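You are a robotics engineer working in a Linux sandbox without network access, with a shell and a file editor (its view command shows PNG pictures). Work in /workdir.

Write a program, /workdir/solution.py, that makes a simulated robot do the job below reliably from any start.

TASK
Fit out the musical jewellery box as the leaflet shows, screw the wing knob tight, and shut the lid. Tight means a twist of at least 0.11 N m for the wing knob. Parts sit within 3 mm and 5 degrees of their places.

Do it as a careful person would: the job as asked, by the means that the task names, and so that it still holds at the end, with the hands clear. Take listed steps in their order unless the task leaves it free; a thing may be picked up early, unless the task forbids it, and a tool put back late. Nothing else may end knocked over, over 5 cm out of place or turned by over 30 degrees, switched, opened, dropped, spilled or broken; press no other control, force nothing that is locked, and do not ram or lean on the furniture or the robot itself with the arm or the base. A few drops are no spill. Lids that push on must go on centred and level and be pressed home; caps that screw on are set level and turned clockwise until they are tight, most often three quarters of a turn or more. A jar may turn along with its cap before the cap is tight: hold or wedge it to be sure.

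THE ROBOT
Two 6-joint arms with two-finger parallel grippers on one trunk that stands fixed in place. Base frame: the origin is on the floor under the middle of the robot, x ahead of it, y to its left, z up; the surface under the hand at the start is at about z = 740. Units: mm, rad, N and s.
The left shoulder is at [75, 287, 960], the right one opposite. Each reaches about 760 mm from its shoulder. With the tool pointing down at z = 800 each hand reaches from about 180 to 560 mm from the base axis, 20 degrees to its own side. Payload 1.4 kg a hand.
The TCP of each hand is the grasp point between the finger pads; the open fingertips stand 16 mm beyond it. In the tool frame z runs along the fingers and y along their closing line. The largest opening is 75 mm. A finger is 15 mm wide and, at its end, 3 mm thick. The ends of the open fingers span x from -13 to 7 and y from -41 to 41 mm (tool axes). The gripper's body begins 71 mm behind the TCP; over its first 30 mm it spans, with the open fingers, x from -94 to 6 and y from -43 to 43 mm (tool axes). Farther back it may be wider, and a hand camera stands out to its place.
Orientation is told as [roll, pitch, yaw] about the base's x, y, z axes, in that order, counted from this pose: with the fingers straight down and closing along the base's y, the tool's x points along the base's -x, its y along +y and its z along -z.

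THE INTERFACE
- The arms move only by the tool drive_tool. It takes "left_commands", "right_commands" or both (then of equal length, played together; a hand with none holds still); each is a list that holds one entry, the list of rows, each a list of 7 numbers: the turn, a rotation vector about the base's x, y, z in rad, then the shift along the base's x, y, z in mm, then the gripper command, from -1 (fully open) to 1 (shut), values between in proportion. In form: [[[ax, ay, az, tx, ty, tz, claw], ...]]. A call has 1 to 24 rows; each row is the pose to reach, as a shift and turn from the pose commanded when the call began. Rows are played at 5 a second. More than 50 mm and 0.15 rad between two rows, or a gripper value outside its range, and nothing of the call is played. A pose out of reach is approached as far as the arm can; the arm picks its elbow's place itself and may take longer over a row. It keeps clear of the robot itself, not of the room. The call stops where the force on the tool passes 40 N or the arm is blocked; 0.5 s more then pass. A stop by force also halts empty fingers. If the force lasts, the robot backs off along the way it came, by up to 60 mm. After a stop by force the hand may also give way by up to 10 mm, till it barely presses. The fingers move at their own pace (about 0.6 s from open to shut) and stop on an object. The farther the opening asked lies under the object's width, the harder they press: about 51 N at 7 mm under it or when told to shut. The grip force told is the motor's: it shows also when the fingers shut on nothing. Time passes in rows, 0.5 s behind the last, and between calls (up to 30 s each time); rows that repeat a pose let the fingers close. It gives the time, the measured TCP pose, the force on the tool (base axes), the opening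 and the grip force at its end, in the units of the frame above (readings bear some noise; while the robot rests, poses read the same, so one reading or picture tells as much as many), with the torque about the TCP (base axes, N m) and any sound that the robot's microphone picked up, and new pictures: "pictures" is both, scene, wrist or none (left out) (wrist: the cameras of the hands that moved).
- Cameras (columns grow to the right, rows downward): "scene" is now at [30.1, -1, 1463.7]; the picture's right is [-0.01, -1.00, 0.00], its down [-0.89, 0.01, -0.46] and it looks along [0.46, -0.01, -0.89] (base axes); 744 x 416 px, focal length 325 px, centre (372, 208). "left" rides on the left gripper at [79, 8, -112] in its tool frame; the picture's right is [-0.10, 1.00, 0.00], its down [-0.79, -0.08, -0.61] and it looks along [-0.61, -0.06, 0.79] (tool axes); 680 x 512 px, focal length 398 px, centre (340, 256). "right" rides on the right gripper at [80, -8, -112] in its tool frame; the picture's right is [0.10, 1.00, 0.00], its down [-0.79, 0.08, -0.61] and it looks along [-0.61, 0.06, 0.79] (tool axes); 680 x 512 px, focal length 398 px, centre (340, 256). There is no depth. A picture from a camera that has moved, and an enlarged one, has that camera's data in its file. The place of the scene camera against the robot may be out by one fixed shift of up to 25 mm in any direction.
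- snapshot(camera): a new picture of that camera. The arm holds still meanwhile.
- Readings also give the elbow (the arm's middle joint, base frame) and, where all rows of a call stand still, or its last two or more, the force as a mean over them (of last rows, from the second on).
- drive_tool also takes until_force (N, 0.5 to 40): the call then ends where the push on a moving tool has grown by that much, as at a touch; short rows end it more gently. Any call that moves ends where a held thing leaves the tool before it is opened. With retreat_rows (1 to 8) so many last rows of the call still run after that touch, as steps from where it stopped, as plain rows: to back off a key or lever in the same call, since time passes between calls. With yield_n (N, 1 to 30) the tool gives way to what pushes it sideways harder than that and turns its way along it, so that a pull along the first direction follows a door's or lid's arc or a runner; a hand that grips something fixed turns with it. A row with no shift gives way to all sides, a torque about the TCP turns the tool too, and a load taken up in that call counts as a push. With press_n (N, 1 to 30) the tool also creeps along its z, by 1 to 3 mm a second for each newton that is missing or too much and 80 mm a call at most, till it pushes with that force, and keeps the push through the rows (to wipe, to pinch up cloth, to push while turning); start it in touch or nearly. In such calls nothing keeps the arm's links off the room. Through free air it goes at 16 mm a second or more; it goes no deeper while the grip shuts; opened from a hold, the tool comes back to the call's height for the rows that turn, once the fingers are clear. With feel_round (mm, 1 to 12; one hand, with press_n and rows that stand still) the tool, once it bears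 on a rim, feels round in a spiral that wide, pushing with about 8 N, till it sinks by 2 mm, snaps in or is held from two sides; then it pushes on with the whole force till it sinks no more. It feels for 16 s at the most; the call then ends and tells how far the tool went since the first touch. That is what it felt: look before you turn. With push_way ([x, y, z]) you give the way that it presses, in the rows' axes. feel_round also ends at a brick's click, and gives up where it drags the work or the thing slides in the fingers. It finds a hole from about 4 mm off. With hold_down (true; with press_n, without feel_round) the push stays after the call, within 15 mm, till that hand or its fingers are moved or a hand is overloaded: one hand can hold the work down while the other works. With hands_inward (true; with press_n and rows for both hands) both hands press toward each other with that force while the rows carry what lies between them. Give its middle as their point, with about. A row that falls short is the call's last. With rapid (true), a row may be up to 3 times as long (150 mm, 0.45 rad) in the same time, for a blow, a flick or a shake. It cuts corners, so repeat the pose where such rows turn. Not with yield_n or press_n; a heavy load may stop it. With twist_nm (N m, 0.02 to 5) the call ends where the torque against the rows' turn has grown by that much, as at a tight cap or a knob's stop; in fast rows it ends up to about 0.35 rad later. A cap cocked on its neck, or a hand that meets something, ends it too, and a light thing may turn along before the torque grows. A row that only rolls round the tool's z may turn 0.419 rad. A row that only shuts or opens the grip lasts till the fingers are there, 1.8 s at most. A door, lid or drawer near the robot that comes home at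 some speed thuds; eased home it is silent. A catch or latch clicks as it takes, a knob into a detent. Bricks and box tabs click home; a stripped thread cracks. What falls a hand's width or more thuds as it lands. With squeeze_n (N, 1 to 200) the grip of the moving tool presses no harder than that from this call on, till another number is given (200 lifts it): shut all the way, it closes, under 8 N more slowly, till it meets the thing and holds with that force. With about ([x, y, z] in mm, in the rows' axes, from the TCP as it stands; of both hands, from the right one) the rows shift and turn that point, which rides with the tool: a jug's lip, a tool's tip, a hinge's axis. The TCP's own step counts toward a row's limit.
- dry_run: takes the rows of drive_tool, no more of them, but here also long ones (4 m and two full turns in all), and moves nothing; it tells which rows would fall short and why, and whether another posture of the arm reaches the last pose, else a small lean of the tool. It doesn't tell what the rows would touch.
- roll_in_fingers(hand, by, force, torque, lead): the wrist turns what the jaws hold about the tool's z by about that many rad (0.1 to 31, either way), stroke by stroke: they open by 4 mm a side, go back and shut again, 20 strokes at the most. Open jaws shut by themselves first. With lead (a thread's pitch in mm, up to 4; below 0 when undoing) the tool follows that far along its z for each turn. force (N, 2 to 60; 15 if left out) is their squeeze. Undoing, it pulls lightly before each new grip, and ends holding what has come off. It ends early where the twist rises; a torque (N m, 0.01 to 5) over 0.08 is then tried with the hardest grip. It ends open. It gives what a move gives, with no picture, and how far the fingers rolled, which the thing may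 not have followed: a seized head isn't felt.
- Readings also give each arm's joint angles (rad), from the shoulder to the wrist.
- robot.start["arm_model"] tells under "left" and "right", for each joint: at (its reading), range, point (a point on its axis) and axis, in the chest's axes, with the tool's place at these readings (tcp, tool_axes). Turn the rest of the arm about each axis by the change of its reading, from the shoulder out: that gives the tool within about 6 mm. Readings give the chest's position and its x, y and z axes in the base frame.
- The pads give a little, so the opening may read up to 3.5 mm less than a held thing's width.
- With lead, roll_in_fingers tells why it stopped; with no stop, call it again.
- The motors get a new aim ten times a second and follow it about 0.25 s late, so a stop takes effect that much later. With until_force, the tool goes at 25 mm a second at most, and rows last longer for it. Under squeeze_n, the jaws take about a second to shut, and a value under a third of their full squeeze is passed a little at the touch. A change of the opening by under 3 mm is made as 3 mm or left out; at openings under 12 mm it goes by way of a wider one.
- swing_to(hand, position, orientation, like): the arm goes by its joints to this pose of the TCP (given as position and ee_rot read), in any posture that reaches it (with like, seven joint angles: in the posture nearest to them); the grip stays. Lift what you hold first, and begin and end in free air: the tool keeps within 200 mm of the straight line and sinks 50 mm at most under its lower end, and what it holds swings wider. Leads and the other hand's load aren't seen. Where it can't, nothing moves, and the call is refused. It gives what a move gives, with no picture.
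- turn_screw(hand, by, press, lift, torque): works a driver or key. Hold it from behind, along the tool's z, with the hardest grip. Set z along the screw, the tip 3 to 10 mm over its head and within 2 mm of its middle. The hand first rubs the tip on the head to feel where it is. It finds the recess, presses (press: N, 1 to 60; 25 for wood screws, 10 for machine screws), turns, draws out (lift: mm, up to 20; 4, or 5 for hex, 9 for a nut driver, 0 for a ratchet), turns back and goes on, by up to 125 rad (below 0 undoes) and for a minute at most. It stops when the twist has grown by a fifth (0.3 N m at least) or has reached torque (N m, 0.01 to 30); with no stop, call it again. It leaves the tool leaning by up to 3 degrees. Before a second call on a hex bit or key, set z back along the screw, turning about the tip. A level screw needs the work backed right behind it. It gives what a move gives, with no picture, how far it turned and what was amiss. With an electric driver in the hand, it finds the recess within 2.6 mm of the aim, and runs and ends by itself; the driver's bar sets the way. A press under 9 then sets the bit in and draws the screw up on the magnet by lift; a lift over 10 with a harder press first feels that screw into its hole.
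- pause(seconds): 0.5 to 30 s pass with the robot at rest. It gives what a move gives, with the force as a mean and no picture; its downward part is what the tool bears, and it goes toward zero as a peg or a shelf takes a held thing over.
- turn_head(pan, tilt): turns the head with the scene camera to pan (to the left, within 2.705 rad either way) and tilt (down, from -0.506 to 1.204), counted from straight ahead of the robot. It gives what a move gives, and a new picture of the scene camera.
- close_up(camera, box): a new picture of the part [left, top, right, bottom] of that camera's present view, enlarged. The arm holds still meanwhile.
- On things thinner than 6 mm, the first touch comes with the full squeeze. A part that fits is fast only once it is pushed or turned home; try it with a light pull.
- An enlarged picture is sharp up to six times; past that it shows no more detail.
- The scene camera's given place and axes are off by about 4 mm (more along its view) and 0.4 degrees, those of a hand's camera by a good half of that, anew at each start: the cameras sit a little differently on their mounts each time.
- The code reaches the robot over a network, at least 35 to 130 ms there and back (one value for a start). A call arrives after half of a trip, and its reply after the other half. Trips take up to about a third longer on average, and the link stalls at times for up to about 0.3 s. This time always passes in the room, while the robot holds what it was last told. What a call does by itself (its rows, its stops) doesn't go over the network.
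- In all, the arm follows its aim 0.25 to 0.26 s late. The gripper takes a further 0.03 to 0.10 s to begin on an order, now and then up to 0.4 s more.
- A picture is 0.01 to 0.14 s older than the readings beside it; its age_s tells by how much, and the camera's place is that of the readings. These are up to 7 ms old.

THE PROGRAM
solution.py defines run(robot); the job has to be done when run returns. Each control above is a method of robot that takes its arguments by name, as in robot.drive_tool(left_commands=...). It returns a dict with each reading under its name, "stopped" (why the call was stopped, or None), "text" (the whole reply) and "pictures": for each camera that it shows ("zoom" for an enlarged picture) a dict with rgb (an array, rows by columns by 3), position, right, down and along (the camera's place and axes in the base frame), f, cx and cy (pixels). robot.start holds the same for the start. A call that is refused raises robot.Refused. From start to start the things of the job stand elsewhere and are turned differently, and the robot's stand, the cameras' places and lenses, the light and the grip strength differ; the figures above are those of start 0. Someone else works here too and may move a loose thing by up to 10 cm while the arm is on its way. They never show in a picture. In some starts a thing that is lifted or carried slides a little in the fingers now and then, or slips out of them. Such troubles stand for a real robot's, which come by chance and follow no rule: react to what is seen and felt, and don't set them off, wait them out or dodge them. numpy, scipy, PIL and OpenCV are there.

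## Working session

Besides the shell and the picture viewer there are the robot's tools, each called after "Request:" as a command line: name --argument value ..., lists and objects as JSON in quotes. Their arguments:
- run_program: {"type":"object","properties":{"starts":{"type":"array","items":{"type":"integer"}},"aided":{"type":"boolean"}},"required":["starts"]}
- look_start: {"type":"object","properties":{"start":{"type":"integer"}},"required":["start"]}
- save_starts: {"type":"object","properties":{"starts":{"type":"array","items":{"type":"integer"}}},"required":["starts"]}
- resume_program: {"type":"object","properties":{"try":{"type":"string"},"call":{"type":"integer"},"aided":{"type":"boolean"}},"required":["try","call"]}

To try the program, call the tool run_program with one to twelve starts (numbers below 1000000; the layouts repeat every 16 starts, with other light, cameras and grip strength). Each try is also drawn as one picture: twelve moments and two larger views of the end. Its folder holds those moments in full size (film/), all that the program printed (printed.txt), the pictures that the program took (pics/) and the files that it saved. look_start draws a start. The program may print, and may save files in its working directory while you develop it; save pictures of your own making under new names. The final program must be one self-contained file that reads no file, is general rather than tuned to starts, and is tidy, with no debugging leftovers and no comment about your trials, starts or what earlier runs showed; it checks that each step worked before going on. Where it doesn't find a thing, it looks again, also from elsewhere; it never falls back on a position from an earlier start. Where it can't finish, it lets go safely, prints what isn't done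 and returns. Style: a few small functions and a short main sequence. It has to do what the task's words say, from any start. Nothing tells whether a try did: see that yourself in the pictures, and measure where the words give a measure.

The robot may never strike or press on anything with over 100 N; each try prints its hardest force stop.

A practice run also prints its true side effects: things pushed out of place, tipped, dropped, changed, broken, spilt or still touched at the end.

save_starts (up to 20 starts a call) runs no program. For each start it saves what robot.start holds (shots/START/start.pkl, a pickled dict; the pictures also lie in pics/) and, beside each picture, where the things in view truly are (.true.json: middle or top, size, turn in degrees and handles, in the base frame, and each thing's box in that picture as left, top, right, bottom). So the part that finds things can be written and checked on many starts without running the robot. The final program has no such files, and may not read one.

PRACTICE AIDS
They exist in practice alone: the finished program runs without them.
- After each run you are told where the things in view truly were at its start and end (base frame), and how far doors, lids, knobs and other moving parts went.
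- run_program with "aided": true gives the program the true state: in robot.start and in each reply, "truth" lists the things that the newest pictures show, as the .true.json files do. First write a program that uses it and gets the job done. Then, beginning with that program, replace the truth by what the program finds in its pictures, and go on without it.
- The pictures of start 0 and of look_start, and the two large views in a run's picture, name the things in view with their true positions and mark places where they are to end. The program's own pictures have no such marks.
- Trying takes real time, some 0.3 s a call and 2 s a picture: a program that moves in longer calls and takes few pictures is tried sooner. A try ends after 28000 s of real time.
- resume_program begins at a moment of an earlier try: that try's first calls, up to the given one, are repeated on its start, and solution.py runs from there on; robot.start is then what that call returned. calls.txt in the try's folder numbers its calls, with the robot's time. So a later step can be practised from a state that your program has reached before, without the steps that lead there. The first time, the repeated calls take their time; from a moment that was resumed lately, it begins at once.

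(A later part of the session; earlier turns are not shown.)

```bash
cd /workdir; cat src/h_plan.py src/i_bench.py
```

```text
# ---------------------------------------------------------------- planning

LIFT = 70.0  # how high things are raised to be carried


def tilt(T):
    """The angle between the tool and straight down."""
    return np.arccos(np.clip(-T[2, 2], -1, 1))


def bearing(hand, T):
    """The direction in which T lies from the hand's shoulder."""
    return np.arctan2(T[1, 3] + 300 * SIDE[hand.side], T[0, 3] - 60)


def clearance(T, gap, obstacles):
    """About how near the gripper at T comes to the obstacles, up to 12 mm; none if it meets the table."""
    hand = gripper(round(gap))
    least = 12 if apply(T, hand.corners)[:, 2].min() > TABLE + 0.5 else 0
    for shape, pose in obstacles:
        M = inv(pose) @ T
        corners = apply(M, hand.corners)
        if (corners.min(0) < shape.high + 12).all() and (corners.max(0) > shape.low - 12).all():
            least = min(least, shape.distance(apply(M, hand.points)), hand.distance(apply(inv(M), shape.points)))
    return least


def effort(hand, T, heights=(0, LIFT)):
    """How awkward it is for the hand to work at these heights over T; infinite where it can't."""
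    room = min(leeway(hand.solve(raised(T, height))) for height in heights)
    if room < (0.015 if hand.load else 0.05):
        return np.inf
    free = min(clearance(raised(T, height + 8), 40, [(STAND, move(*hand.shift + (12, 0, 0)))]) for height in heights)
    return (0.1 / room) ** 2 + (tilt(T) / 0.6) ** 2 + (2 - free / 6) ** 2


def skeleton(hand, poses):
    """Balls along the arm, the camera and the fingers, as rows of place and radius, with the tool at these poses."""
    chains = np.array([np.c_[[*(frame[:3, 3] for frame in links(hand.side, hand.solve(T))[:3]),
                              *apply(T, [(80, 0, -115), (-44, 0, -100), (0, 0, 0)])], (55, 55, 55, 50, 50, 25)] for T in poses])
    return np.linspace(chains[:, :-1], chains[:, 1:], 5)[1:].reshape(-1, 4)


def route(hand, T, obstacles):
    """A path of joint angles to T that keeps up and, by bowing in, clear of the obstacles."""
    corners = gripper(round(hand.gap)).corners
    if hand.load:
        corners = np.vstack([corners, apply(hand.held, hand.load.kind.shape.corners)])
    start, goal = hand.q, hand.solve(T)
    floor = min(TABLE + LIFT + 10, *(apply(M, corners)[:, 2].min() for M in (hand.pose, T)))
    n = int(max(np.abs(goal - start) / (0.075, 0.07, 0.07, 0.1, 0.1, 0.11))) + 3
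    shares = [0.6 * t + 0.4 * t * t * (3 - 2 * t) for t in np.arange(1, n + 1) / n]
    for inward, upward in ((0, 0), (0, 40), (50, 0), (-50, 40), (110, 20), (-100, 90), (170, 60)):
        path = []
        for share in shares:
            q, bow = start + (goal - start) * share, np.sin(np.pi * share)
            M = hand.place(q)
            M = move(*apply(turn('z', SIDE[hand.side] * q[0]), (-inward * bow, 0, upward * bow))) @ M
            path.append(np.clip(hand.solve(raised(M, max(0, floor - apply(M, corners)[:, 2].min()))), LOW, HIGH))
        if all(clearance(hand.place(q), hand.gap, obstacles) > min(10, 40 * (1 - share), 40 * share) - 1
               for q, share in zip(path, shares)):
            return path
    raise Trouble(f'there is no free way for the {hand.side} hand')


class Bench:
    """The robot at the table, with what it knows of the things there."""

    def __init__(self, robot):
        self.link, self.things = Link(robot), kit()
        self.hands = [Hand(self.link, side) for side in SIDE]
        self.box, self.ground = self.things[0], np.zeros((0, 2))
        self.rise = None  # how much higher the head is than it is told to be
        self.home = None  # where the box stood, once it has been drawn away from there

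    def other(self, hand):
        return self.hands[hand is self.hands[0]]

    def holding(self, thing):
        return next((hand for hand in self.hands if hand.load is thing), None)

    def contents(self):
        return [thing for thing in self.things if thing.holder is self.box]

    def seated(self, kind, seat):
        return next((t for t in self.contents() if t.kind is kind and norm((t.slot - seat)[:2, 3]) < 5), None)

    def standing(self, *without):
        """The things that stand somewhere known, but for these."""
        return [thing for thing in self.things if thing.pose is not None and thing not in without and not self.holding(thing)]

    def missing(self):
        return [thing for thing in self.things if thing.pose is None and not self.holding(thing)]

    def obstacles(self, hand, *without):
        return [(STAND, move(*hand.shift))] + [(thing.kind.shape, thing.pose) for thing in self.standing(*without)]

    def spots(self, thing, count):
        """Some points of the table, well apart, where there is room for the thing."""
        others, chosen = self.standing(thing), []
        taken = np.vstack([apply(t.pose, t.kind.shape.points[::3])[:, :2] for t in others])
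        free = [p for p in self.ground if np.linalg.norm(taken - p, axis=1).min() > thing.kind.shape.radius + 14
                and not any((abs(apply(inv(self.box.pose), (*p, TABLE))[:2] - (0, y)) < (112, 67)).all() for y in (0, 135))]
        for p in sorted(free, key=lambda p: norm((p[0] - 340, (abs(p[1]) - 170) / 2))):
            if len(chosen) < count and all(norm(p - q) > 90 for q in chosen):
                chosen.append(p)
        return chosen

    def place(self, thing, pose):
        """Takes note of where a thing is, and with it what is in it."""
        thing.pose = pose
        for part in self.things:
            if part.holder is thing:
                part.pose = None if pose is None else pose @ part.slot

    def go(self, hand, T):
        other = self.other(hand)
        hand.resync()
        hand.follow(route(hand, T, self.obstacles(hand) + [(gripper(round(other.gap)), other.pose), (LENS, other.pose)]))

    def park(self, *hands):
        for hand in hands:
            s = SIDE[hand.side]
            T = flat(180, -520 * s, -0.9 * s, 980) @ turn('y', -0.45) @ DOWN
            if norm(between(hand.pose, T)[:3]) > 50:
                self.go(hand, T)

    def reach(self, hand, T):
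        """Brings the hand over T, with the other one out of its way."""
        self.park(self.other(hand))
        self.go(hand, raised(T, LIFT))
        hand.jolt = (hand.jolt + JOLT) / 2

    def survey(self):
        """Finds the things anew from the head, and then the hands' errors."""
        self.park(*self.hands)
        views = scene_views(self.link)
        if self.rise is None:
            plan = scene_plan(views, 0)
            boxes = sightings(plan, hues(plan)['walnut'], JEWEL_BOX, OPEN_BOX, JEWEL_BOX.rests, 20)
            if not boxes:
                raise Trouble('the box is not to be seen')
            self.rise = TABLE - boxes[0][1][2, 3]
        for thing in self.standing():
            if thing.kind is not LEAFLET_KIND:
                thing.pose, thing.glimpses = None, (thing.pose,)
        plan = scene_plan(views, self.rise)
        known = find(plan, [thing for thing in self.things if not self.holding(thing)])
        note('survey', [t.kind.name for t in self.things if t.pose is None])
        if self.box.pose is None:
            raise Trouble('the box is not to be seen')
        self.ground = known_ground(plan, known, self.standing())
        for hand in self.hands:
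            if not hand.load:
                self.learn(hand)

    def learn(self, hand):
        """Finds, over the box, how the camera sits and how far the hand lies off its readings."""
        box = self.box.pose
        self.park(self.other(hand))
        hand.grip(75)
        self.go(hand, flat(*box[:2, 3], bearing(hand, box), 900) @ move(-70) @ turn('y', -0.2) @ DOWN)
        if not hand.learnt:
            hand.calibrate([View(self.link.robot.start['pictures'][hand.side]), hand.look()])
        view = hand.look()
        view.pose = hand.pose @ hand.mount
        T, support = locate(view, laden(self.box, self.things), box, (20, 20, 20, 0.06, 0.06, 0.06), 40,
                            [(0, 0, z, 0, 0, yaw) for z in (-12, 12) for yaw in (-0.07, 0, 0.07)])
        note('learn', hand.side, support, between(box, T))
        if support < 0.5:
            self.place(self.box, None)
            raise Trouble('the box is not where it was')
        hand.correct(box @ inv(T) @ hand.pose)
        hand.learnt = True

    def peer(self, spot):
        """Looks for the missing things round a spot of the table, if a free hand gets there."""
        ways, (x, y) = [], spot[:2, 3]
        for hand in (hand for hand in self.hands if not hand.load):
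            poses = [flat(x, y, bearing(hand, spot)) @ move(-75 * lean) @ turn('y', -lean) for lean in (0, 0.4, 0.8)]
            poses += [flat(x + 60, y, yaw) for yaw in (-1.5, 1.5)]
            ways += [(effort(hand, T, [LIFT]) + 0.3 * (k > 2), hand, T) for k, M in enumerate(poses) for T in [raised(M, 20) @ DOWN]
                     if clearance(raised(T, LIFT), 75, self.obstacles(hand)) > 5]
        cost, hand, T = min(ways, key=lambda way: way[0], default=[np.inf] * 3)
        if cost < np.inf:
            self.reach(hand, T)
            view = hand.look()
            view.pose = hand.pose @ hand.mount
            plan = plan_of([view])
            rows, columns = np.indices(plan.mask.shape)
            plan.mask &= np.hypot(columns - plan.centre[0], rows - plan.centre[1]) < 1.9 * plan.f
            find(plan, [thing for thing in self.things if not self.holding(thing)])
            note('scan', hand.side, T[:2, 3].round(), [t.kind.name for t in self.things if t.pose is None])

    def search(self, kind):
        """Looks closely where anything is glimpsed, then under the robot's stand and elsewhere, till such a thing is found."""
        sought = [thing.holder or thing for thing in self.things if thing.kind is kind and thing.holder is not self.box]
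        raster = [move(x, y) for x, step in ((200, 100), (380, 150), (520, 150)) for y in range(450, -451, -step)]
        seen = []
        while not self.loose(kind) and len(seen) < 40:
            spots = [T for T in sum((thing.glimpses for thing in sought), ()) + tuple(raster)
                     if all(norm((T - M)[:2, 3]) > 40 for M in seen)]
            if not spots:
                break
            seen.append(spots[0])
            self.peer(spots[0])
        for thing in sought:
            thing.glimpses = ()

    def loose(self, kind):
        """The things of this kind that are known to stand or be held outside the box."""
        return [thing for thing in self.things
                if thing.kind is kind and thing.holder is not self.box and (thing.pose is not None or self.holding(thing))]

    def fetchable(self, kind):
        """The handiest loose thing of this kind; where none is known, looks for one."""
        if not self.loose(kind):
            self.survey()
            self.search(kind)
        if not self.loose(kind):
            raise Trouble(f'no {kind.name} is to be seen')
        return min(self.loose(kind), key=lambda thing: 0 if self.holding(thing) else norm((thing.pose - self.box.pose)[:2, 3]))

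    def sight(self, hand, thing, reach):
        """Looks at a thing that stands level; mends its place, the hand's height and tilt, and the pose of the load."""
        view = hand.look()
        near = [t for t in self.standing() if t.kind.colour and norm((t.pose - thing.pose)[:2, 3]) < 130]
        if hand.load:
            view.blockers = [(t.kind.shape, inv(hand.pose) @ t.pose, -1) for t in near]
            hand.check_load(view)
            view.blockers = [(hand.form, hand.pose @ hand.held, 2)]
        view.pose = hand.pose @ hand.mount
        view.blockers += [(t.kind.shape, t.pose, 1.5) for t in near
                          if t is not thing and not (t.holder is thing and t.kind in (LONG, SHORT))]
        T, support = thing.pose, 0
        for doubt in (reach, reach + 15):
            if support < 0.55:
                spread = np.array([0, 0, 0.5, 0.003, 0.003, 0]) + doubt * np.array([1, 1, 0.15, 0.0005, 0.0005, 0.005])
                T, support = max((T, support), locate(view, laden(thing, self.things), thing.pose, spread, doubt),
                                 key=lambda fit: fit[1])
        note('sight', thing.kind.name, support, between(thing.pose, T))
        if support < (0.45 if thing is self.box else 0.35):
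            self.place(thing, None)
            raise Trouble(f'the {thing.kind.name} is not where it was')
        self.place(thing, nudge(thing.pose, between(thing.pose, T) * (1, 1, 0, 0, 0, 1)))
        hand.correct(thing.pose @ inv(T) @ hand.pose)
        return view

    def inspect(self, hand, part, reach=4):
        """The pose in which the hand's camera sees a part in the box, and how well that is borne out."""
        view = self.sight(hand, self.box, 6)
        view.pose = hand.pose @ hand.mount
        view.blockers = [(BOX, self.box.pose, -1)] + [(t.kind.shape, t.pose, 0.5) for t in self.standing(part)
                                                      if t.holder is self.box]
        if part.kind.twist:
            variants = [(0, 0, 0, 0, 0, yaw) for yaw in np.radians(range(-90, 90, 18))]
        else:
            tipping = part.pose[:3, 1] / part.kind.shape.radius
            variants = [(0, 0, z, *way * z * tipping) for z in (0, 6, 13) for way in ([0] if part.kind.stands or not z else BOTH)]
        T, support = locate(view, part.kind.shape, part.pose, (1.5, 1.5, 3, 0.03, 0.03, 0.05 + part.kind.twist, 0.6), reach, variants)
        note('inspect', part.kind.name, support, between(part.pose, T))
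        return T, support
```

```bash
cd /workdir; cat src/j_moves.py
```

```text
# ---------------------------------------------------------------- choosing how to move a thing

@dataclass
class Hold:
    """A way for a hand to hold a thing at a place."""
    cost: float
    hand: Hand
    grasp: np.ndarray  # the tool's pose on the thing
    width: float
    place: np.ndarray = None
    gap: float = 0  # how far the fingers can open there
    rise: float = 0  # how far over the place the thing has to be let go
    askew: np.ndarray = None  # the tool's pose on the thing before that turns in between the closing fingers


def grasps(pinches, leans, shifts):
    """The poses of the tool for these pinches, each with the width between the pads."""
    return [(T @ move(shift, 0, -6 * abs(np.sin(lean))) @ turn('y', lean) @ turn('z', flip) @ move(z=-TIP), width)
            for (T, width), shift, lean, flip in product(pinches, shifts, np.radians(leans), (0, np.pi))]


def holds(bench, thing, place, choice, spares, margin, drop=0, skew=0):
    """The ways to hold the thing at a place, or up to drop over it, with the fingers opened by one of the spares.

    skew turns the tool about the vertical. Ways like those that have failed cost more."""
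    for hand, (grasp, width) in product(bench.hands, choice):
        T = nudge(place @ grasp @ move(z=TIP), np.array([0, 0, 0, 0, 0, skew])) @ move(z=-TIP)
        cost = effort(hand, T) if tilt(T) < 75 * DEG else np.inf
        itself = [] if hand.load else [(thing.kind.shape, raised(place, LIFT))]
        if cost < np.inf and clearance(raised(place @ grasp, LIFT), width + 3, itself) > 0.5:
            obstacles = bench.obstacles(hand, thing)
            cost += sum(3 / (1 + norm(between(T, M) * (0.01, 0.01, 0.01, 4, 4, 4)) ** 2) for h, M in thing.failures if h is hand)
            for rise, spare in product(np.arange(drop + 1), spares):
                gap = min(width + spare, 75)
                if (all(clearance(raised(T, rise), opening, obstacles) > margin for opening in (gap, width, (gap + width) / 2))
                        and clearance(raised(T, LIFT), gap, itself) > 1 and clearance(raised(T, LIFT), gap, obstacles[:2]) > 3):
                    yield Hold(cost + (rise / 10) ** 2 + 4 / spare + 4 * abs(skew), hand, grasp, width, place, gap, rise,
                               inv(place) @ T)
                    break


def meeting(giver, taker):
    """The cost and the pose of a thing in the air that passes from one hold to the other."""
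    if clearance(raised(taker.grasp, 2 * TABLE), taker.width + 16,
                 [(gripper(round(giver.width + 10)), raised(giver.grasp, 2 * TABLE))]) < 3.5:
        return np.inf, None
    left, right = (hold.grasp[:3, 2] for hold in sorted((giver, taker), key=lambda hold: hold.hand.side))
    level = np.eye(4)
    level[:3, :3] = Rotation.align_vectors([(0, 0, -1), (0, 1, 0)], [left + right, right - left])[0].as_matrix()
    poses = [flat(340, 0, yaw, TABLE + 160) @ turn('y', pitch) @ turn('x', lean) @ level
             for yaw, pitch, lean in product((0, -0.4, 0.4), (0, -0.4), (0, -0.3, 0.3))]
    costs = [sum(effort(hold.hand, T @ hold.grasp, (0,)) for hold in (giver, taker)) / 8 for T in poses]
    return min(costs), poses[np.argmin(costs)]


def cheapest(picks, puts):
    """The cost of the best way from one of the picks to one of the puts, and that way: pick, meeting and put."""
    best = np.inf, None
    for pick, put in sorted(product(picks, puts), key=lambda pair: pair[0].cost + pair[1].cost):
        cost = pick.cost + put.cost
        if pick.hand is put.hand and pick.grasp is put.grasp and cost < best[0]:
            best = cost, (pick, None, put)
        elif pick.hand is not put.hand and cost + 8 < best[0] and -0.85 < pick.grasp[:3, 2] @ put.grasp[:3, 2] < 0.3:
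            awkward, T = meeting(pick, put)
            best = min(best, (cost + 8 + awkward, (pick, T, put)), key=lambda item: item[0])
    return best


def seatings(bench, thing, seat, choice, margin):
    """The ways to hold a thing at its seat, from which it can be given its twist."""
    kind, puts = thing.kind, []
    for yaw in np.linspace(0, 2 * np.pi, 12 if kind.twist else 1 + kind.twofold, endpoint=False):
        for put in holds(bench, thing, bench.box.pose @ seat @ turn('z', yaw), choice, (16, 7), margin, kind.drop):
            twisted = [put.hand.solve(put.place @ turn('z', -kind.twist * share) @ put.grasp) for share in (0.5, 1)]
            sight = apply(put.place @ put.grasp, put.hand.mount[:3, 3]) - put.place[:3, 3]
            if min(map(leeway, twisted)) > 0.04:
                puts.append(replace(put, cost=3 * put.cost + bool(kind.twist) * (norm(sight[:2]) / sight[2]) ** 2))
    return sorted(puts, key=lambda put: put.cost)


def stopovers(bench, thing, choice, puts, limit):
    """The ways to set a thing down on the table, from where it gets to one of the puts at a cost under limit."""
    easy = [put for hand in bench.hands for put in islice((put for put in puts if put.hand is hand), 4)]
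    for (x, y), yaw in product(bench.spots(thing, 5), np.radians(range(0, 360, 30))):
        onward = cheapest(holds(bench, thing, flat(x, y, yaw), [(put.grasp, put.width) for put in easy], (20,), 3), easy)[0]
        for stop in holds(bench, thing, flat(x, y, yaw), choice if onward < limit else [], (16, 8), 2, 4 * bool(bench.holding(thing))):
            yield replace(stop, cost=stop.cost / 2 + onward + 2)


def way_for(bench, thing, seat):
    """The next move that brings the thing to its seat: straight there, or to a handier spot on the table first."""
    kind, hand, best = thing.kind, bench.holding(thing), (np.inf, None)
    plain = grasps(kind.pinches, range(-50, 51, 10), [0])
    fine = grasps(kind.pinches + kind.odd_pinches, range(-100, 101, 10) if thing.fallen else range(-70, 71, 5), {-kind.play, 0, kind.play})
    for choice, skews, spares in ((plain, [0], (32, 20, 13, 8)), (fine, [0], (32, 20, 13, 8)), (fine, (-0.5, -0.25, 0.25, 0.5), (24, 14))):
        picks = [Hold(0, hand, inv(hand.held), hand.width)] if hand else [
            pick for skew in skews for pick in holds(bench, thing, thing.pose, choice, spares, 2.5, skew=skew)]
        taken = list({id(pick.grasp): (pick.grasp, pick.width) for pick in picks}.values())
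        puts = seatings(bench, thing, seat, choice + taken * bool(hand), -1 if hand and choice is fine else 0.5) if picks else []
        best = min(best, cheapest(picks, puts), key=lambda item: item[0])
        if puts and kind.stands and best[0] > puts[0].cost + 5 + 2 * bool(hand):
            stops = stopovers(bench, thing, taken + plain * bool(kind.twist or thing.fallen), puts, best[0] - 3)
            best = min(best, cheapest(picks, list(stops)), key=lambda item: item[0])
        note('way', kind.name, best[0], best[1] and [(h.hand.side, h.place is not None and round(tilt(h.place @ h.grasp) / DEG), h.width, h.gap, int(h.rise)) for h in best[1][::2]])
        if best[0] < 16 or hand and choice is fine:
            break
    if not best[1]:
        thing.pose = None
        raise Trouble(f'no hand can move the {kind.name}')
    return best[1]


# ---------------------------------------------------------------- moving things

ROUNDS = [[(0, 0), (a, b), (-a, -b), (-b, a), (b, -a)] for a, b in ((1.1, 0), (1.1, 1.1), (2.3, 0), (2, 2))]  # mm aside


def take(bench, thing, hold):
    """Picks a thing up."""
    hand = hold.hand
    hand.grip(hold.gap)
    bench.reach(hand, thing.pose @ hold.askew)
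    for height, seen, reach in ((50, thing.holder or thing, 25), (10, thing, 5)):
        hand.glide(raised(thing.pose @ hold.askew, height))
        bench.sight(hand, seen, reach)
    T = thing.pose @ hold.askew
    hand.glide(T, 5)
    hand.settle(T, 1.2)
    hand.seize(thing, hold)
    thing.holder = None
    hand.glide(raised(hand.pose, 12), 4)
    hand.glide(raised(T, LIFT))
    hand.check_load(hand.look())


def feel_for_foot(hand):
    """Brings the fingertips, nearly shut round the knob's wings, up against its foot, whose distance the camera can't tell."""
    ray = (0, 0, TIP) - hand.mount[:3, 3]
    for _ in range(4):
        hand.grip(7)
        if hand.gap < 9:
            break
        hand.grip(20)
        hand.glide(hand.pose @ move(*-6 * ray / norm(ray)), 2)
    before = hand.pose
    hand.glide(hand.pose @ move(*9 * ray / norm(ray)), 2)
    note('foot', _, (inv(before) @ hand.pose)[:3, 3])


def pass_over(bench, pick, meet, put):
    """Passes the load from one hand to the other."""
    giver, taker, thing = pick.hand, put.hand, pick.hand.load
    bench.park(taker)
    bench.go(giver, meet @ inv(giver.held))
    giver.check_load(giver.look())
    pose = giver.pose @ giver.held
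    shape = joined((giver.form, move()), (Shape(fingers(giver.gap + 1, FINGER[:3]), 50), inv(giver.held)), step=1.5)
    taker.grip(min(put.width + 16, 75))
    bench.go(taker, pose @ put.grasp @ move(z=-70))
    for back, reach in ((45, 15), (18, 4)):
        taker.glide(pose @ put.grasp @ move(z=-back), 6)
        view = taker.look()
        view.pose = taker.pose @ taker.mount
        T, support = locate(view, shape, pose, reach * np.array([0.6, 0.6, 0.6, 0.002, 0.002, 0.002]), reach)
        note('pass', support, between(pose, T))
        pose = T
        if support < 0.22:
            raise Trouble(f'the {thing.kind.name} is not to be seen in the {giver.side} hand')
    taker.glide(pose @ put.grasp, 3)
    taker.settle(pose @ put.grasp, 1)
    if thing.kind.twist and put.width < 6:
        feel_for_foot(taker)
        put = replace(put, grasp=raised(put.grasp, -2))
    taker.seize(thing, replace(put, askew=put.grasp))
    giver.load = None
    giver.grip(min(pick.width + 12, 75))
    giver.glide(giver.pose @ move(z=-50), 6)
    bench.park(giver)
    taker.check_load(taker.look())


def let_go(hand, gap):
    """Opens the fingers and draws them up; fingers that are hemmed in give way and come up a little first."""
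    hand.slacken()
    hand.load = None
    for _ in range(4):
        hand.grip(gap)
        if hand.gap > gap - 4:
            break
        note('hemmed', hand.gap, gap)
        hand.grip(hand.gap - 5)
        hand.glide(raised(hand.pose, 7), 3)
    hand.glide(raised(hand.pose, 10), 4)
    hand.rise(40)


def set_down(bench, hold):
    """Sets the load down on the table."""
    hand, thing = hold.hand, hold.hand.load
    bench.reach(hand, hold.place @ inv(hand.held))
    hand.check_load(hand.look())
    T = hold.place @ inv(hand.held)
    hand.glide(raised(T, 10))
    hand.glide(raised(T, -3), 3)
    thing.pose = hold.place
    let_go(hand, hold.gap)


def beside(hand, place, x, y):
    """The place, shifted along and across the view of the hand's camera."""
    across = hand.pose[:2, 1] / norm(hand.pose[:2, 1])
    return move(x * across[1] + y * across[0], y * across[1] - x * across[0]) @ place


def enter(bench, hand, seat, asides):
    """Pecks with the load at its opening, each time a little aside and away from an end that has caught; true once it is in."""
    rim, away = raised(bench.box.pose @ seat, hand.load.kind.entry), move()
    for aside in asides:
        height = hand.peck(away @ beside(hand, rim, *aside), 7)
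        x, y, _ = hand.reading('torque')
        if height + 20 * np.hypot(x, y) < -3.5:
            return True
        away = move(*np.clip((3 * y, -3 * x), -0.9, 0.9))
    return False


def thread_on(bench, hand, seat, asides):
    """Finds the stud with the knob and turns that as far as the arm allows; true if it has stayed on."""
    rim = raised(bench.box.pose @ seat, WING_KNOB.entry)
    error, ray = hand.peck(beside(hand, rim, 0, 4), 7), hand.held[:3, 3] - hand.mount[:3, 3]
    if abs(error) > 5.5:
        return False
    hand.held = hand.grasped = move(*ray * error / -(hand.pose[2, :3] @ ray)) @ hand.held
    if not any(hand.peck(beside(hand, rim, *aside)) < -1.1 for aside in asides):
        return False
    spy(bench, hand, 'in')
    axis = flat(*(hand.pose @ hand.held)[:2, 3], heading(rim), rim[2, 3] - 2.5)
    path, beyond = (list(takewhile(lambda q: leeway(q) > 0.04, (hand.solve(axis @ turn('z', angle) @ inv(hand.held))
                                                                for angle in np.radians(angles))))
                    for angles in (range(0, -181, -5), range(5, 31, 5)))
    hand.follow(path, 2.5)
    bench.sight(hand, bench.box, 6)
    off = between(bench.box.pose @ seat, hand.pose @ hand.held)
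    note('thread', 5 * len(path) - 5, off, hand.reading('contact_force'))
    spy(bench, hand, 'turned')
    if norm(np.cross(off[:3], hand.pose[:3, :3] @ ray)) < 3 * norm(ray):
        return True
    hand.follow(path[::-1] + beyond)
    return False


def push_down(bench, hand, seat, rise):
    """Takes the load, which is in its opening, down to that height over its seat, and pushes lightly if it sticks."""
    for press in (0, 3):
        hand.glide(raised(bench.box.pose @ seat @ inv(hand.held), rise - 1), 3, press)
        note('down', press, between(bench.box.pose @ seat, hand.pose @ hand.held))
        if (hand.pose @ hand.held - bench.box.pose @ seat)[2, 3] < max(rise + 2.5, hand.load.kind.drop):
            break
    hand.slacken()
    bench.sight(hand, bench.box, 4)
    off = between(bench.box.pose @ seat, hand.pose @ hand.held)
    note('release', off)
    if hand.load.kind.stands and (off[2] > rise + 7 or norm(off[3:]) > 8 * DEG):
        raise Trouble(f'the {hand.load.kind.name} has caught on its way in')


def bring_in(bench, hold):
    """Lowers the load into the box and lets it go there."""
    hand, thing, kind = hold.hand, hold.hand.load, hold.hand.load.kind
    seat, high = inv(bench.box.pose) @ hold.place, max(kind.entry + 24, 46)
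    outward = np.sign(round(seat[0, 3] + BAY)) * (kind is RING_ROLL)  # an outer roll goes in free and then hugs its wall

    def tool(height):
        return raised(bench.box.pose @ seat @ inv(hand.held), height)

    bench.reach(hand, tool(0))
    hand.glide(tool(high))
    bench.sight(hand, bench.box, 15)
    hand.glide(tool(high - 8), 5)
    for asides in ROUNDS:
        hand.glide(tool(kind.entry + 11), 5)
        bench.sight(hand, bench.box, 4)
        if (thread_on if kind.twist else enter)(bench, hand, move(-2.5 * outward) @ seat, asides):
            break
    else:
        raise Trouble(f'the {kind.name} does not go in')
    if kind.twist:
        seat = flat(*seat[:2, 3], heading(inv(bench.box.pose) @ hand.pose @ hand.held), seat[2, 3])
    rolls = [0] if kind.stands else (1.1, -1.1, 0.7, -0.7)  # a divider's tilt shows only from the side
    lookout = min((tool(50) @ turn('z', roll) for roll in rolls), key=lambda T: effort(hand, T, [0]))
    thing.slot, thing.lookout = seat, (hand, inv(bench.box.pose) @ lookout)
    thing.holder = None if kind.stands else bench.box
    if not kind.twist:
        push_down(bench, hand, move(2 * outward) @ seat, hold.rise)
    thing.holder, thing.pose = bench.box, bench.box.pose @ seat
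    let_go(hand, hold.gap)


def press_home(bench, thing, found):
    """Presses a part that sits askew down at its highest spot, and strokes it toward its seat."""
    hand, lookout = thing.lookout
    corners = thing.kind.shape.corners
    spots = [(*corners[:, :2].max(0) * 0.6 * signs, corners[:, 2].max()) for signs in product(BOTH, BOTH)]
    spot = max(spots, key=lambda spot: apply(found, spot)[2])
    top, home = apply(found, spot), apply(thing.pose, spot)
    T = bench.box.pose @ lookout
    T = move(*top - apply(T, (0, 0, TIP))) @ raised(T, 6 * np.sin(tilt(T)))
    stroke = (home - top) * (1.5, 1.5, 1)
    hand.grip(0, SOFT)
    hand.glide(raised(T, 12))
    hand.glide(raised(T, -3), 3)
    hand.glide(raised(hand.pose, -1), 3, 4)
    hand.glide(move(*stroke) @ T, 1.5, 4)
    note('pressed', top - home, apply(hand.pose, (0, 0, TIP)) - home)
    hand.slacken()
    hand.glide(raised(hand.pose, 15), 4)
    hand.rise(25)
    hand.grip(60)


def secure(bench, thing):
    """Sees whether a part sits well in the box and presses it home if not; false if it has to be fetched anew."""
    (hand, lookout), corners = thing.lookout, thing.kind.shape.corners
    for count in range(4):
        if norm(between(hand.pose, bench.box.pose @ lookout) * (1, 1, 1, 80, 80, 80)) > 25:
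            bench.park(bench.other(hand))
            bench.go(hand, bench.box.pose @ lookout)
        found, support = bench.inspect(hand, thing)
        proud = (apply(found, corners) - apply(thing.pose, corners))[:, 2].max()
        note('proud', proud)
        tell(bench, thing)
        if support > 0.35 and proud < thing.kind.proud * (1 + 0.25 * count):
            return True
        if support < 0.35 or count == 3 or thing.kind is WORKS or proud > 15 and not thing.kind.stands:
            break
        press_home(bench, thing, found)
    thing.holder, thing.pose, thing.fallen = None, found if support > 0.35 else None, True
    return False


def fit(bench, kind, seat):
    """Brings a thing of this kind to its seat in the box."""
    for _ in range(14):
        thing = bench.seated(kind, seat) or bench.fetchable(kind)
        if thing.holder is bench.box:
            if secure(bench, thing):
                return thing
            continue
        pick, meet, put = way_for(bench, thing, seat)
        hold, failures = put if pick.hand.load else pick, thing.failures
        thing.failures += ((hold.hand, hold.place @ hold.askew),)  # till the move is through
        if not pick.hand.load:
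            take(bench, thing, pick)
        elif meet is not None:
            pass_over(bench, pick, meet, put)
        elif put.place[2, 3] < TABLE + 2:
            set_down(bench, put)
        else:
            bring_in(bench, put)
        thing.failures = failures
    raise Trouble(f'the {kind.name} does not get to its seat')
```

```bash
cd /workdir; cat src/k_knob.py src/m_main.py dev/link.py
```

```text
# ---------------------------------------------------------------- the wing knob

TIGHT = 0.2  # N m of twist beyond that of the free-running knob
ROLLS = np.linspace(0, np.pi, 13)  # the rolls in a stroke at which the twist is read
LAG = 60 * DEG  # how far the wings may trail the fingers and still be taken between them


def spanner(knob, hand, lean):
    """The pose of fingertips that stand over the knob, leaning outward, and the gap that its wings need."""
    gap = 14 + 8 * np.tan(lean)
    T = flat(*knob[:2, 3], bearing(hand, knob), knob[2, 3] + 16 + (gap / 2 - 2) * np.sin(lean))
    return T @ turn('y', -lean) @ DOWN @ move(z=3 - TIP), gap


def stroke_plan(bench, knob):
    """The hand, the lean and the first roll for the easiest half turns of the knob."""
    def cost(hand, lean, first):
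        poses = [spanner(knob.pose, hand, lean)[0] @ turn('z', first + roll) for roll in ROLLS[::2]]
        room = min(leeway(hand.solve(raised(T, height))) for T in poses for height in (-5, 30))
        free = room > 0.03 and all(clearance(T, 44, bench.obstacles(hand, knob)) > 2 for T in poses)
        return (0.1 / room) ** 2 + (lean / 0.25) ** 2 + (norm((hand.pose - knob.pose)[:3, 3]) > 150) if free else np.inf

    plan = min(product(bench.hands, np.radians(range(0, 36, 5)), np.radians((-110, -90, -70))), key=lambda plan: cost(*plan))
    if cost(*plan) == np.inf:
        raise Trouble('no hand can turn the wing knob')
    return plan


def stroke(hand, path, usual):
    """Rolls the tool along the rest of a path, reading the twist; true if that rises by enough over the usual one."""
    for (start, end), twists in zip(pairwise(path), usual):
        hand.follow(np.linspace(start, end, 3)[1:])
        twist = abs(hand.reading('torque') @ hand.read[:3, 2])
        if twist > np.median(twists or 0.12) + TIGHT:
            note('tight', len(usual), twist, twists)
            return True
        twists.append(twist)
    note('stroke', [round(float(u[-1]), 2) for u in usual if u])
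    return False


def rehearse(bench, hand, tools):
    """Goes through the poses of a stroke in the air, backward; gives what the joints are off by, against the first pose."""
    paths = []
    bench.reach(hand, tools()[-1])
    for k in (-1, len(ROLLS) // 2, 0):
        hand.follow(np.linspace(hand.q, hand.solve(raised(tools()[k], 30)), 16)[1:])
        bench.sight(hand, bench.box, 15 if k < 0 else 8)
        paths.append(np.array([hand.solve(T) for T in tools()]))
    shares = np.array([np.interp(ROLLS, ROLLS[::6], row) for row in np.eye(3)[::-1]])
    return (shares[..., None] * paths).sum(0) - paths[-1]


def tighten(bench, knob):
    """Screws the knob down by half turns, its wings loose between the fingers, till it twice refuses to go on."""
    hand, lean, first = stroke_plan(bench, knob)
    note('strokes', hand.side, lean / DEG, first / DEG)

    def tools():
        return [spanner(knob.pose, hand, lean)[0] @ turn('z', first + roll) for roll in ROLLS]

    hand.grip(44)
    mend, usual, refusals = rehearse(bench, hand, tools), [[] for _ in ROLLS], 0
    note('mend', [between(T, hand.place(hand.solve(T) + d)) for T, d in zip(tools(), mend)][6], [between(T, hand.place(hand.solve(T) + d)) for T, d in zip(tools(), mend)][12])
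    for _ in range(30):
        found, support = bench.inspect(hand, knob)
        if support < 0.35:
            knob.holder, knob.pose, knob.fallen = None, None, True
            raise Trouble('the wing knob is not on its stud')
        height = np.clip(knob.slot[2, 3] + 0.3 * (found - knob.pose)[2, 3] - 0.3, 34, 39)
        knob.slot = flat(*knob.slot[:2, 3], heading(inv(bench.box.pose) @ found), height)
        knob.pose = bench.box.pose @ knob.slot
        if refusals == 2:
            hand.rise(30)
            return
        wings = inv(tools()[0]) @ found
        start = np.searchsorted(ROLLS, (np.arctan2(wings[1, 0], wings[0, 0]) + LAG) % np.pi - LAG)
        path = [hand.solve(T) for T in tools()] + mend
        hand.follow([*np.linspace(hand.q, path[0], 4)[1:], *path[1:start + 1]])
        hand.grip(spanner(knob.pose, hand, lean)[1])
        refusals = refusals + 1 if stroke(hand, path[start:], usual[start:]) else 0
        hand.slacken()
        hand.grip(44)
        note('start', int(start)); spy(bench, hand, 'yaw')
        hand.follow(path[np.argmin(np.linalg.norm(path - hand.q, axis=1))::-1])
    raise Trouble('the wing knob does not get tight')


def screw_on(bench, kind, seat):
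    tighten(bench, fit(bench, kind, seat))


# ---------------------------------------------------------------- recovering from trouble

TRIES = 6


def back_off(hand):
    """Draws the tool away from its work, stepping aside where the way is barred; empty fingers open a little first."""
    if hand.pose[0, 3] < 200 and abs(hand.pose[1, 3]) > 480:
        return
    if not hand.load and hand.gap < 60:
        hand.grip(hand.gap + 12)
    for aside in (None, move(z=25), move(0, -25 * SIDE[hand.side], 8), move(-25, 0, 8), move(25, 0, 8)):
        try:
            if aside is not None:
                hand.glide(aside @ hand.pose, 6)
            T = hand.pose
            back = 45 * (not hand.load and (T[2, 3] > TABLE + LIFT or tilt(T) > 45 * DEG))
            hand.rise(np.clip(TABLE + 120 - (T @ move(z=-back))[2, 3], 0, LIFT), back)
            break
        except Trouble as trouble:
            print(trouble)
    hand.resync()


def lose(hand):
    """Takes note that the load lies, in some way, under the hand."""
    hand.load.pose, hand.load.fallen, hand.load.glimpses = None, True, (hand.pose,)


def put_aside(bench, hand):
    """Sets the load on the table, upright if it can be, else however it sits in the fingers."""
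    thing, ways = hand.load, []
    corners = np.vstack([apply(hand.held, thing.kind.shape.corners), gripper(round(hand.gap)).corners])
    for (x, y), yaw, (extra, tool) in product(bench.spots(thing, 8), np.radians(range(0, 360, 30)),
                                              ((0, inv(hand.held)), (30, turn('y', -0.2) @ DOWN))):
        T = flat(x, y, yaw) @ tool
        T = move(*(x, y) - (T @ hand.held)[:2, 3], TABLE + 1 - apply(T, corners)[:, 2].min()) @ T
        ways.append((extra + effort(hand, T) + 100 * (clearance(T, 75, bench.obstacles(hand)) < 3), T))
    if not ways:
        raise Trouble(f'there is no room for the {thing.kind.name}')
    T = min(ways, key=lambda way: way[0])[1]
    bench.reach(hand, T)
    hand.glide(raised(T, 10))
    hand.glide(raised(T, -2), 3)
    lose(hand)
    let_go(hand, min(hand.width + 20, 75))


def recover(bench, keep, last=False):
    """Frees the hands; a load stays in the fingers only if it is to be kept and is seen to sit well."""
    for hand in sorted(bench.hands, key=lambda hand: bool(hand.load)):
        if hand.load and hand.load.holder is bench.box:
            hand.load = None
            bench.place(bench.box, bench.box.pose)
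        if hand.load and hand.gap < 0.5 * hand.width:
            lose(hand)
            hand.load = None
        back_off(hand)
    if bench.box.pose is None:
        bench.survey()
    for hand in bench.hands:
        if hand.load:
            try:
                hand.check_load(hand.look())
            except Trouble:
                keep = False
            if not keep and (hand.load.kind.stands or last):
                put_aside(bench, hand)


def attempt(bench, step):
    """Carries out a step, and after trouble tries again; true once it is done."""
    trouble = None
    for count in range(TRIES):
        try:
            if trouble:
                recover(bench, keep=count % 3 > 0)
            if bench.box.pose is None or trouble and bench.missing():
                bench.survey()
            step(bench)
            return True
        except Exception as error:
            trouble = error
            print(trouble)
            note('TROUBLE', trouble if isinstance(trouble, Trouble) else __import__('traceback').format_exc())
            tell(bench, None)
    return False


def stand_clear(bench):
    recover(bench, keep=False, last=True)
    bench.park(*bench.hands)


# ---------------------------------------------------------------- the main sequence

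def steps():
    for kind, seat in SEATS:
        verb, step = ('screw on', screw_on) if kind.twist else ('fit', fit)
        yield f'{verb} the {kind.name}', partial(step, kind=kind, seat=seat)
    yield 'shut the lid', shut
    yield 'put the box back', push_back


def run(robot):
    bench, todo = Bench(robot), list(steps())
    while todo and attempt(bench, todo[0][1]):
        todo.pop(0)
    attempt(bench, stand_clear)
    print('not done: ' + ', '.join(name for name, _ in todo) if todo else 'done')


import pickle, time, sys
np.set_printoptions(suppress=True,linewidth=200,precision=2)
LOG=[]; TAG=[None]; NOTES=open('notes.txt','w'); STATE=[None]; TRUTH={}
def dd(d): return np.r_[d[:3],d[3:]/DEG].round(1)
def note(*a):
    f=lambda x: ' '.join('%.1f'%v for v in dd(x)).join('[]') if isinstance(x,np.ndarray) and x.shape==(6,) else '%.2f'%x if isinstance(x,float) else str(x)
    print('%d %.0fs'%(len(LOG),STATE[0]['time'] if STATE[0] else 0),*map(f,a),file=NOTES,flush=True)
_call=Link.call
def _logged(s,name,**kw):
    try: r=_call(s,name,**kw)
    except Trouble as t: note('REFUSED',t); raise
    STATE[0]=s.state
    if r.get('sound'): note('SOUND',r['sound'])
    if r.get('stopped'): note('STOPPED',r['stopped'])
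    LOG.append(dict(name=name,kw=kw,r={k:v for k,v in r.items() if k!='pictures'})); return r
Link.call=_logged
FITS=[]
_locate=locate
def locate(view,shape,T,spread,reach,*a,**k):
    out=_locate(view,shape,T,spread,reach,*a,**k)
    img=view.rgb.copy(); img[~view.mask]=img[~view.mask]//2+60
    _,_,uv,nm=outline(view,shape,out[0])
    if len(uv):
        off,w=match_edges(view,uv,nm,2)
        for p,o,ww in zip(uv,off,w): cv2.circle(img,tuple(np.round(p*16).astype(int).tolist()),14,(0,255,0) if ww>0.2 and abs(o)<1 else (255,0,255),-1,cv2.LINE_AA,4)
    cv2.imwrite('fit%03d_%d.jpg'%(len(LOG),len(FITS)),img[...,::-1])
    FITS.append(dict(n=len(LOG),rgb=cv2.imencode('.png',view.rgb)[1],f=view.f,centre=view.centre,pose=view.pose,mask=np.packbits(view.mask),solids=shape.solids,T=T,spread=spread,reach=reach,out=out,blockers=[(b.solids,M,m) for b,M,m in view.blockers]))
    return out
def save(): pickle.dump(LOG,open('log.pkl','wb')); pickle.dump(FITS,open('fits.pkl','wb'))
def truth(r,name):
    t=r.get('truth',[]); t=t['things'] if isinstance(t,dict) else t
    return [x for x in t if x['name']==name]

SKIP=(); CK={}; BASE=[0]
def checkpoint(b,tag):
    CK[tag]=dict(n=len(LOG)+BASE[0],rise=b.rise,ground=b.ground,things=[dict(pose=t.pose,slot=t.slot,fallen=t.fallen,lookout=t.lookout and (t.lookout[0].side,t.lookout[1]),holder=t.holder and b.things.index(t.holder)) for t in b.things],
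        hands=[{**{k:v for k,v in vars(h).items() if k not in('link','load','form')},'load':h.load and b.things.index(h.load)} for h in b.hands])
    note('CHECKPOINT',tag,CK[tag]['n']); pickle.dump(CK,open('ck.pkl','wb'))
def restore(robot,blob):
    import base64,zlib
    cks=pickle.loads(zlib.decompress(base64.b64decode(blob))); b=Bench.__new__(Bench); b.link=Link(robot); b.things=kit(); b.box=b.things[0]; c=cks
    b.rise,b.ground,BASE[0]=c['rise'],c['ground'],c['n']; b.hands=[]; b.home=None
    for t,d in zip(b.things,c['things']): vars(t).update(d); t.holder=None if d['holder'] is None else b.things[d['holder']]
    for d in c['hands']:
        h=Hand.__new__(Hand); h.jolt=np.array([JOLT,JOLT]); d.pop('form',0); vars(h).update(d); h.link=b.link; h.load=None if d['load'] is None else b.things[d['load']]; b.hands.append(h)
    for t in b.things: t.lookout=t.lookout and (b.hands[t.lookout[0]=='right'],t.lookout[1])
    return b
NM={'box':'jewellery box','rack':'divider rack','rest':'parts rest','movement':'music movement','cover':'movement cover','pillow':'watch pillow'}
def tell(b,thing):
    if 'truth' not in b.link.robot.start: return
    hand=min(b.hands,key=lambda h:abs(h.pose[1,3]))
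    r=b.link.call('snapshot',camera=hand.side); bx=truth(r,'jewellery box')
    if thing is None:
        note('TRUTH lid',[t.get('now') for t in truth(r,'jewellery box glass lid')],[(t['centre'],t['yaw']) for t in bx]); return
    for t in truth(r,NM.get(thing.kind.name,thing.kind.name)):
        if bx:
            B=flat(*bx[0]['centre'][:2],bx[0]['yaw']*DEG); p=apply(inv(B),t['centre'])
            if norm(p[:2]-thing.slot[:2,3])<15: note('TRUTH',t['name'],p.round(1),round((t['yaw']-bx[0]['yaw']+45)%90-45),{k:v for k,v in t.items() if k not in('name','size','box','centre','yaw')})
def run(robot,first=0,last=99):
    b=restore(robot,BLOB) if 'BLOB' in globals() else Bench(robot); todo=list(enumerate(steps()))[FIRST if 'BLOB' in globals() else first:last]; todo=[t for t in todo if t[0] not in SKIP]
    try:
        while todo:
            checkpoint(b,str(todo[0][0])); note('STEP',todo[0][1][0])
            if not attempt(b,todo[0][1][1]): break
            todo.pop(0); save()
        attempt(b,stand_clear); print('left:',[t[1][0] for t in todo])
    finally: save()
def spy(b,hand,tag):
    if 'truth' not in b.link.robot.start: return
    r=b.link.call('snapshot',camera=hand.side); bx=truth(r,'jewellery box')
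    if bx:
        B=inv(flat(*bx[0]['centre'][:2],bx[0]['yaw']*DEG))
        note('SPY',tag,[(n[-5:],apply(B,t['centre']).round(1)[:2].tolist(),t['yaw'],t.get('foot_top_z')) for n in('wing knob',) for t in truth(r,n)])
```

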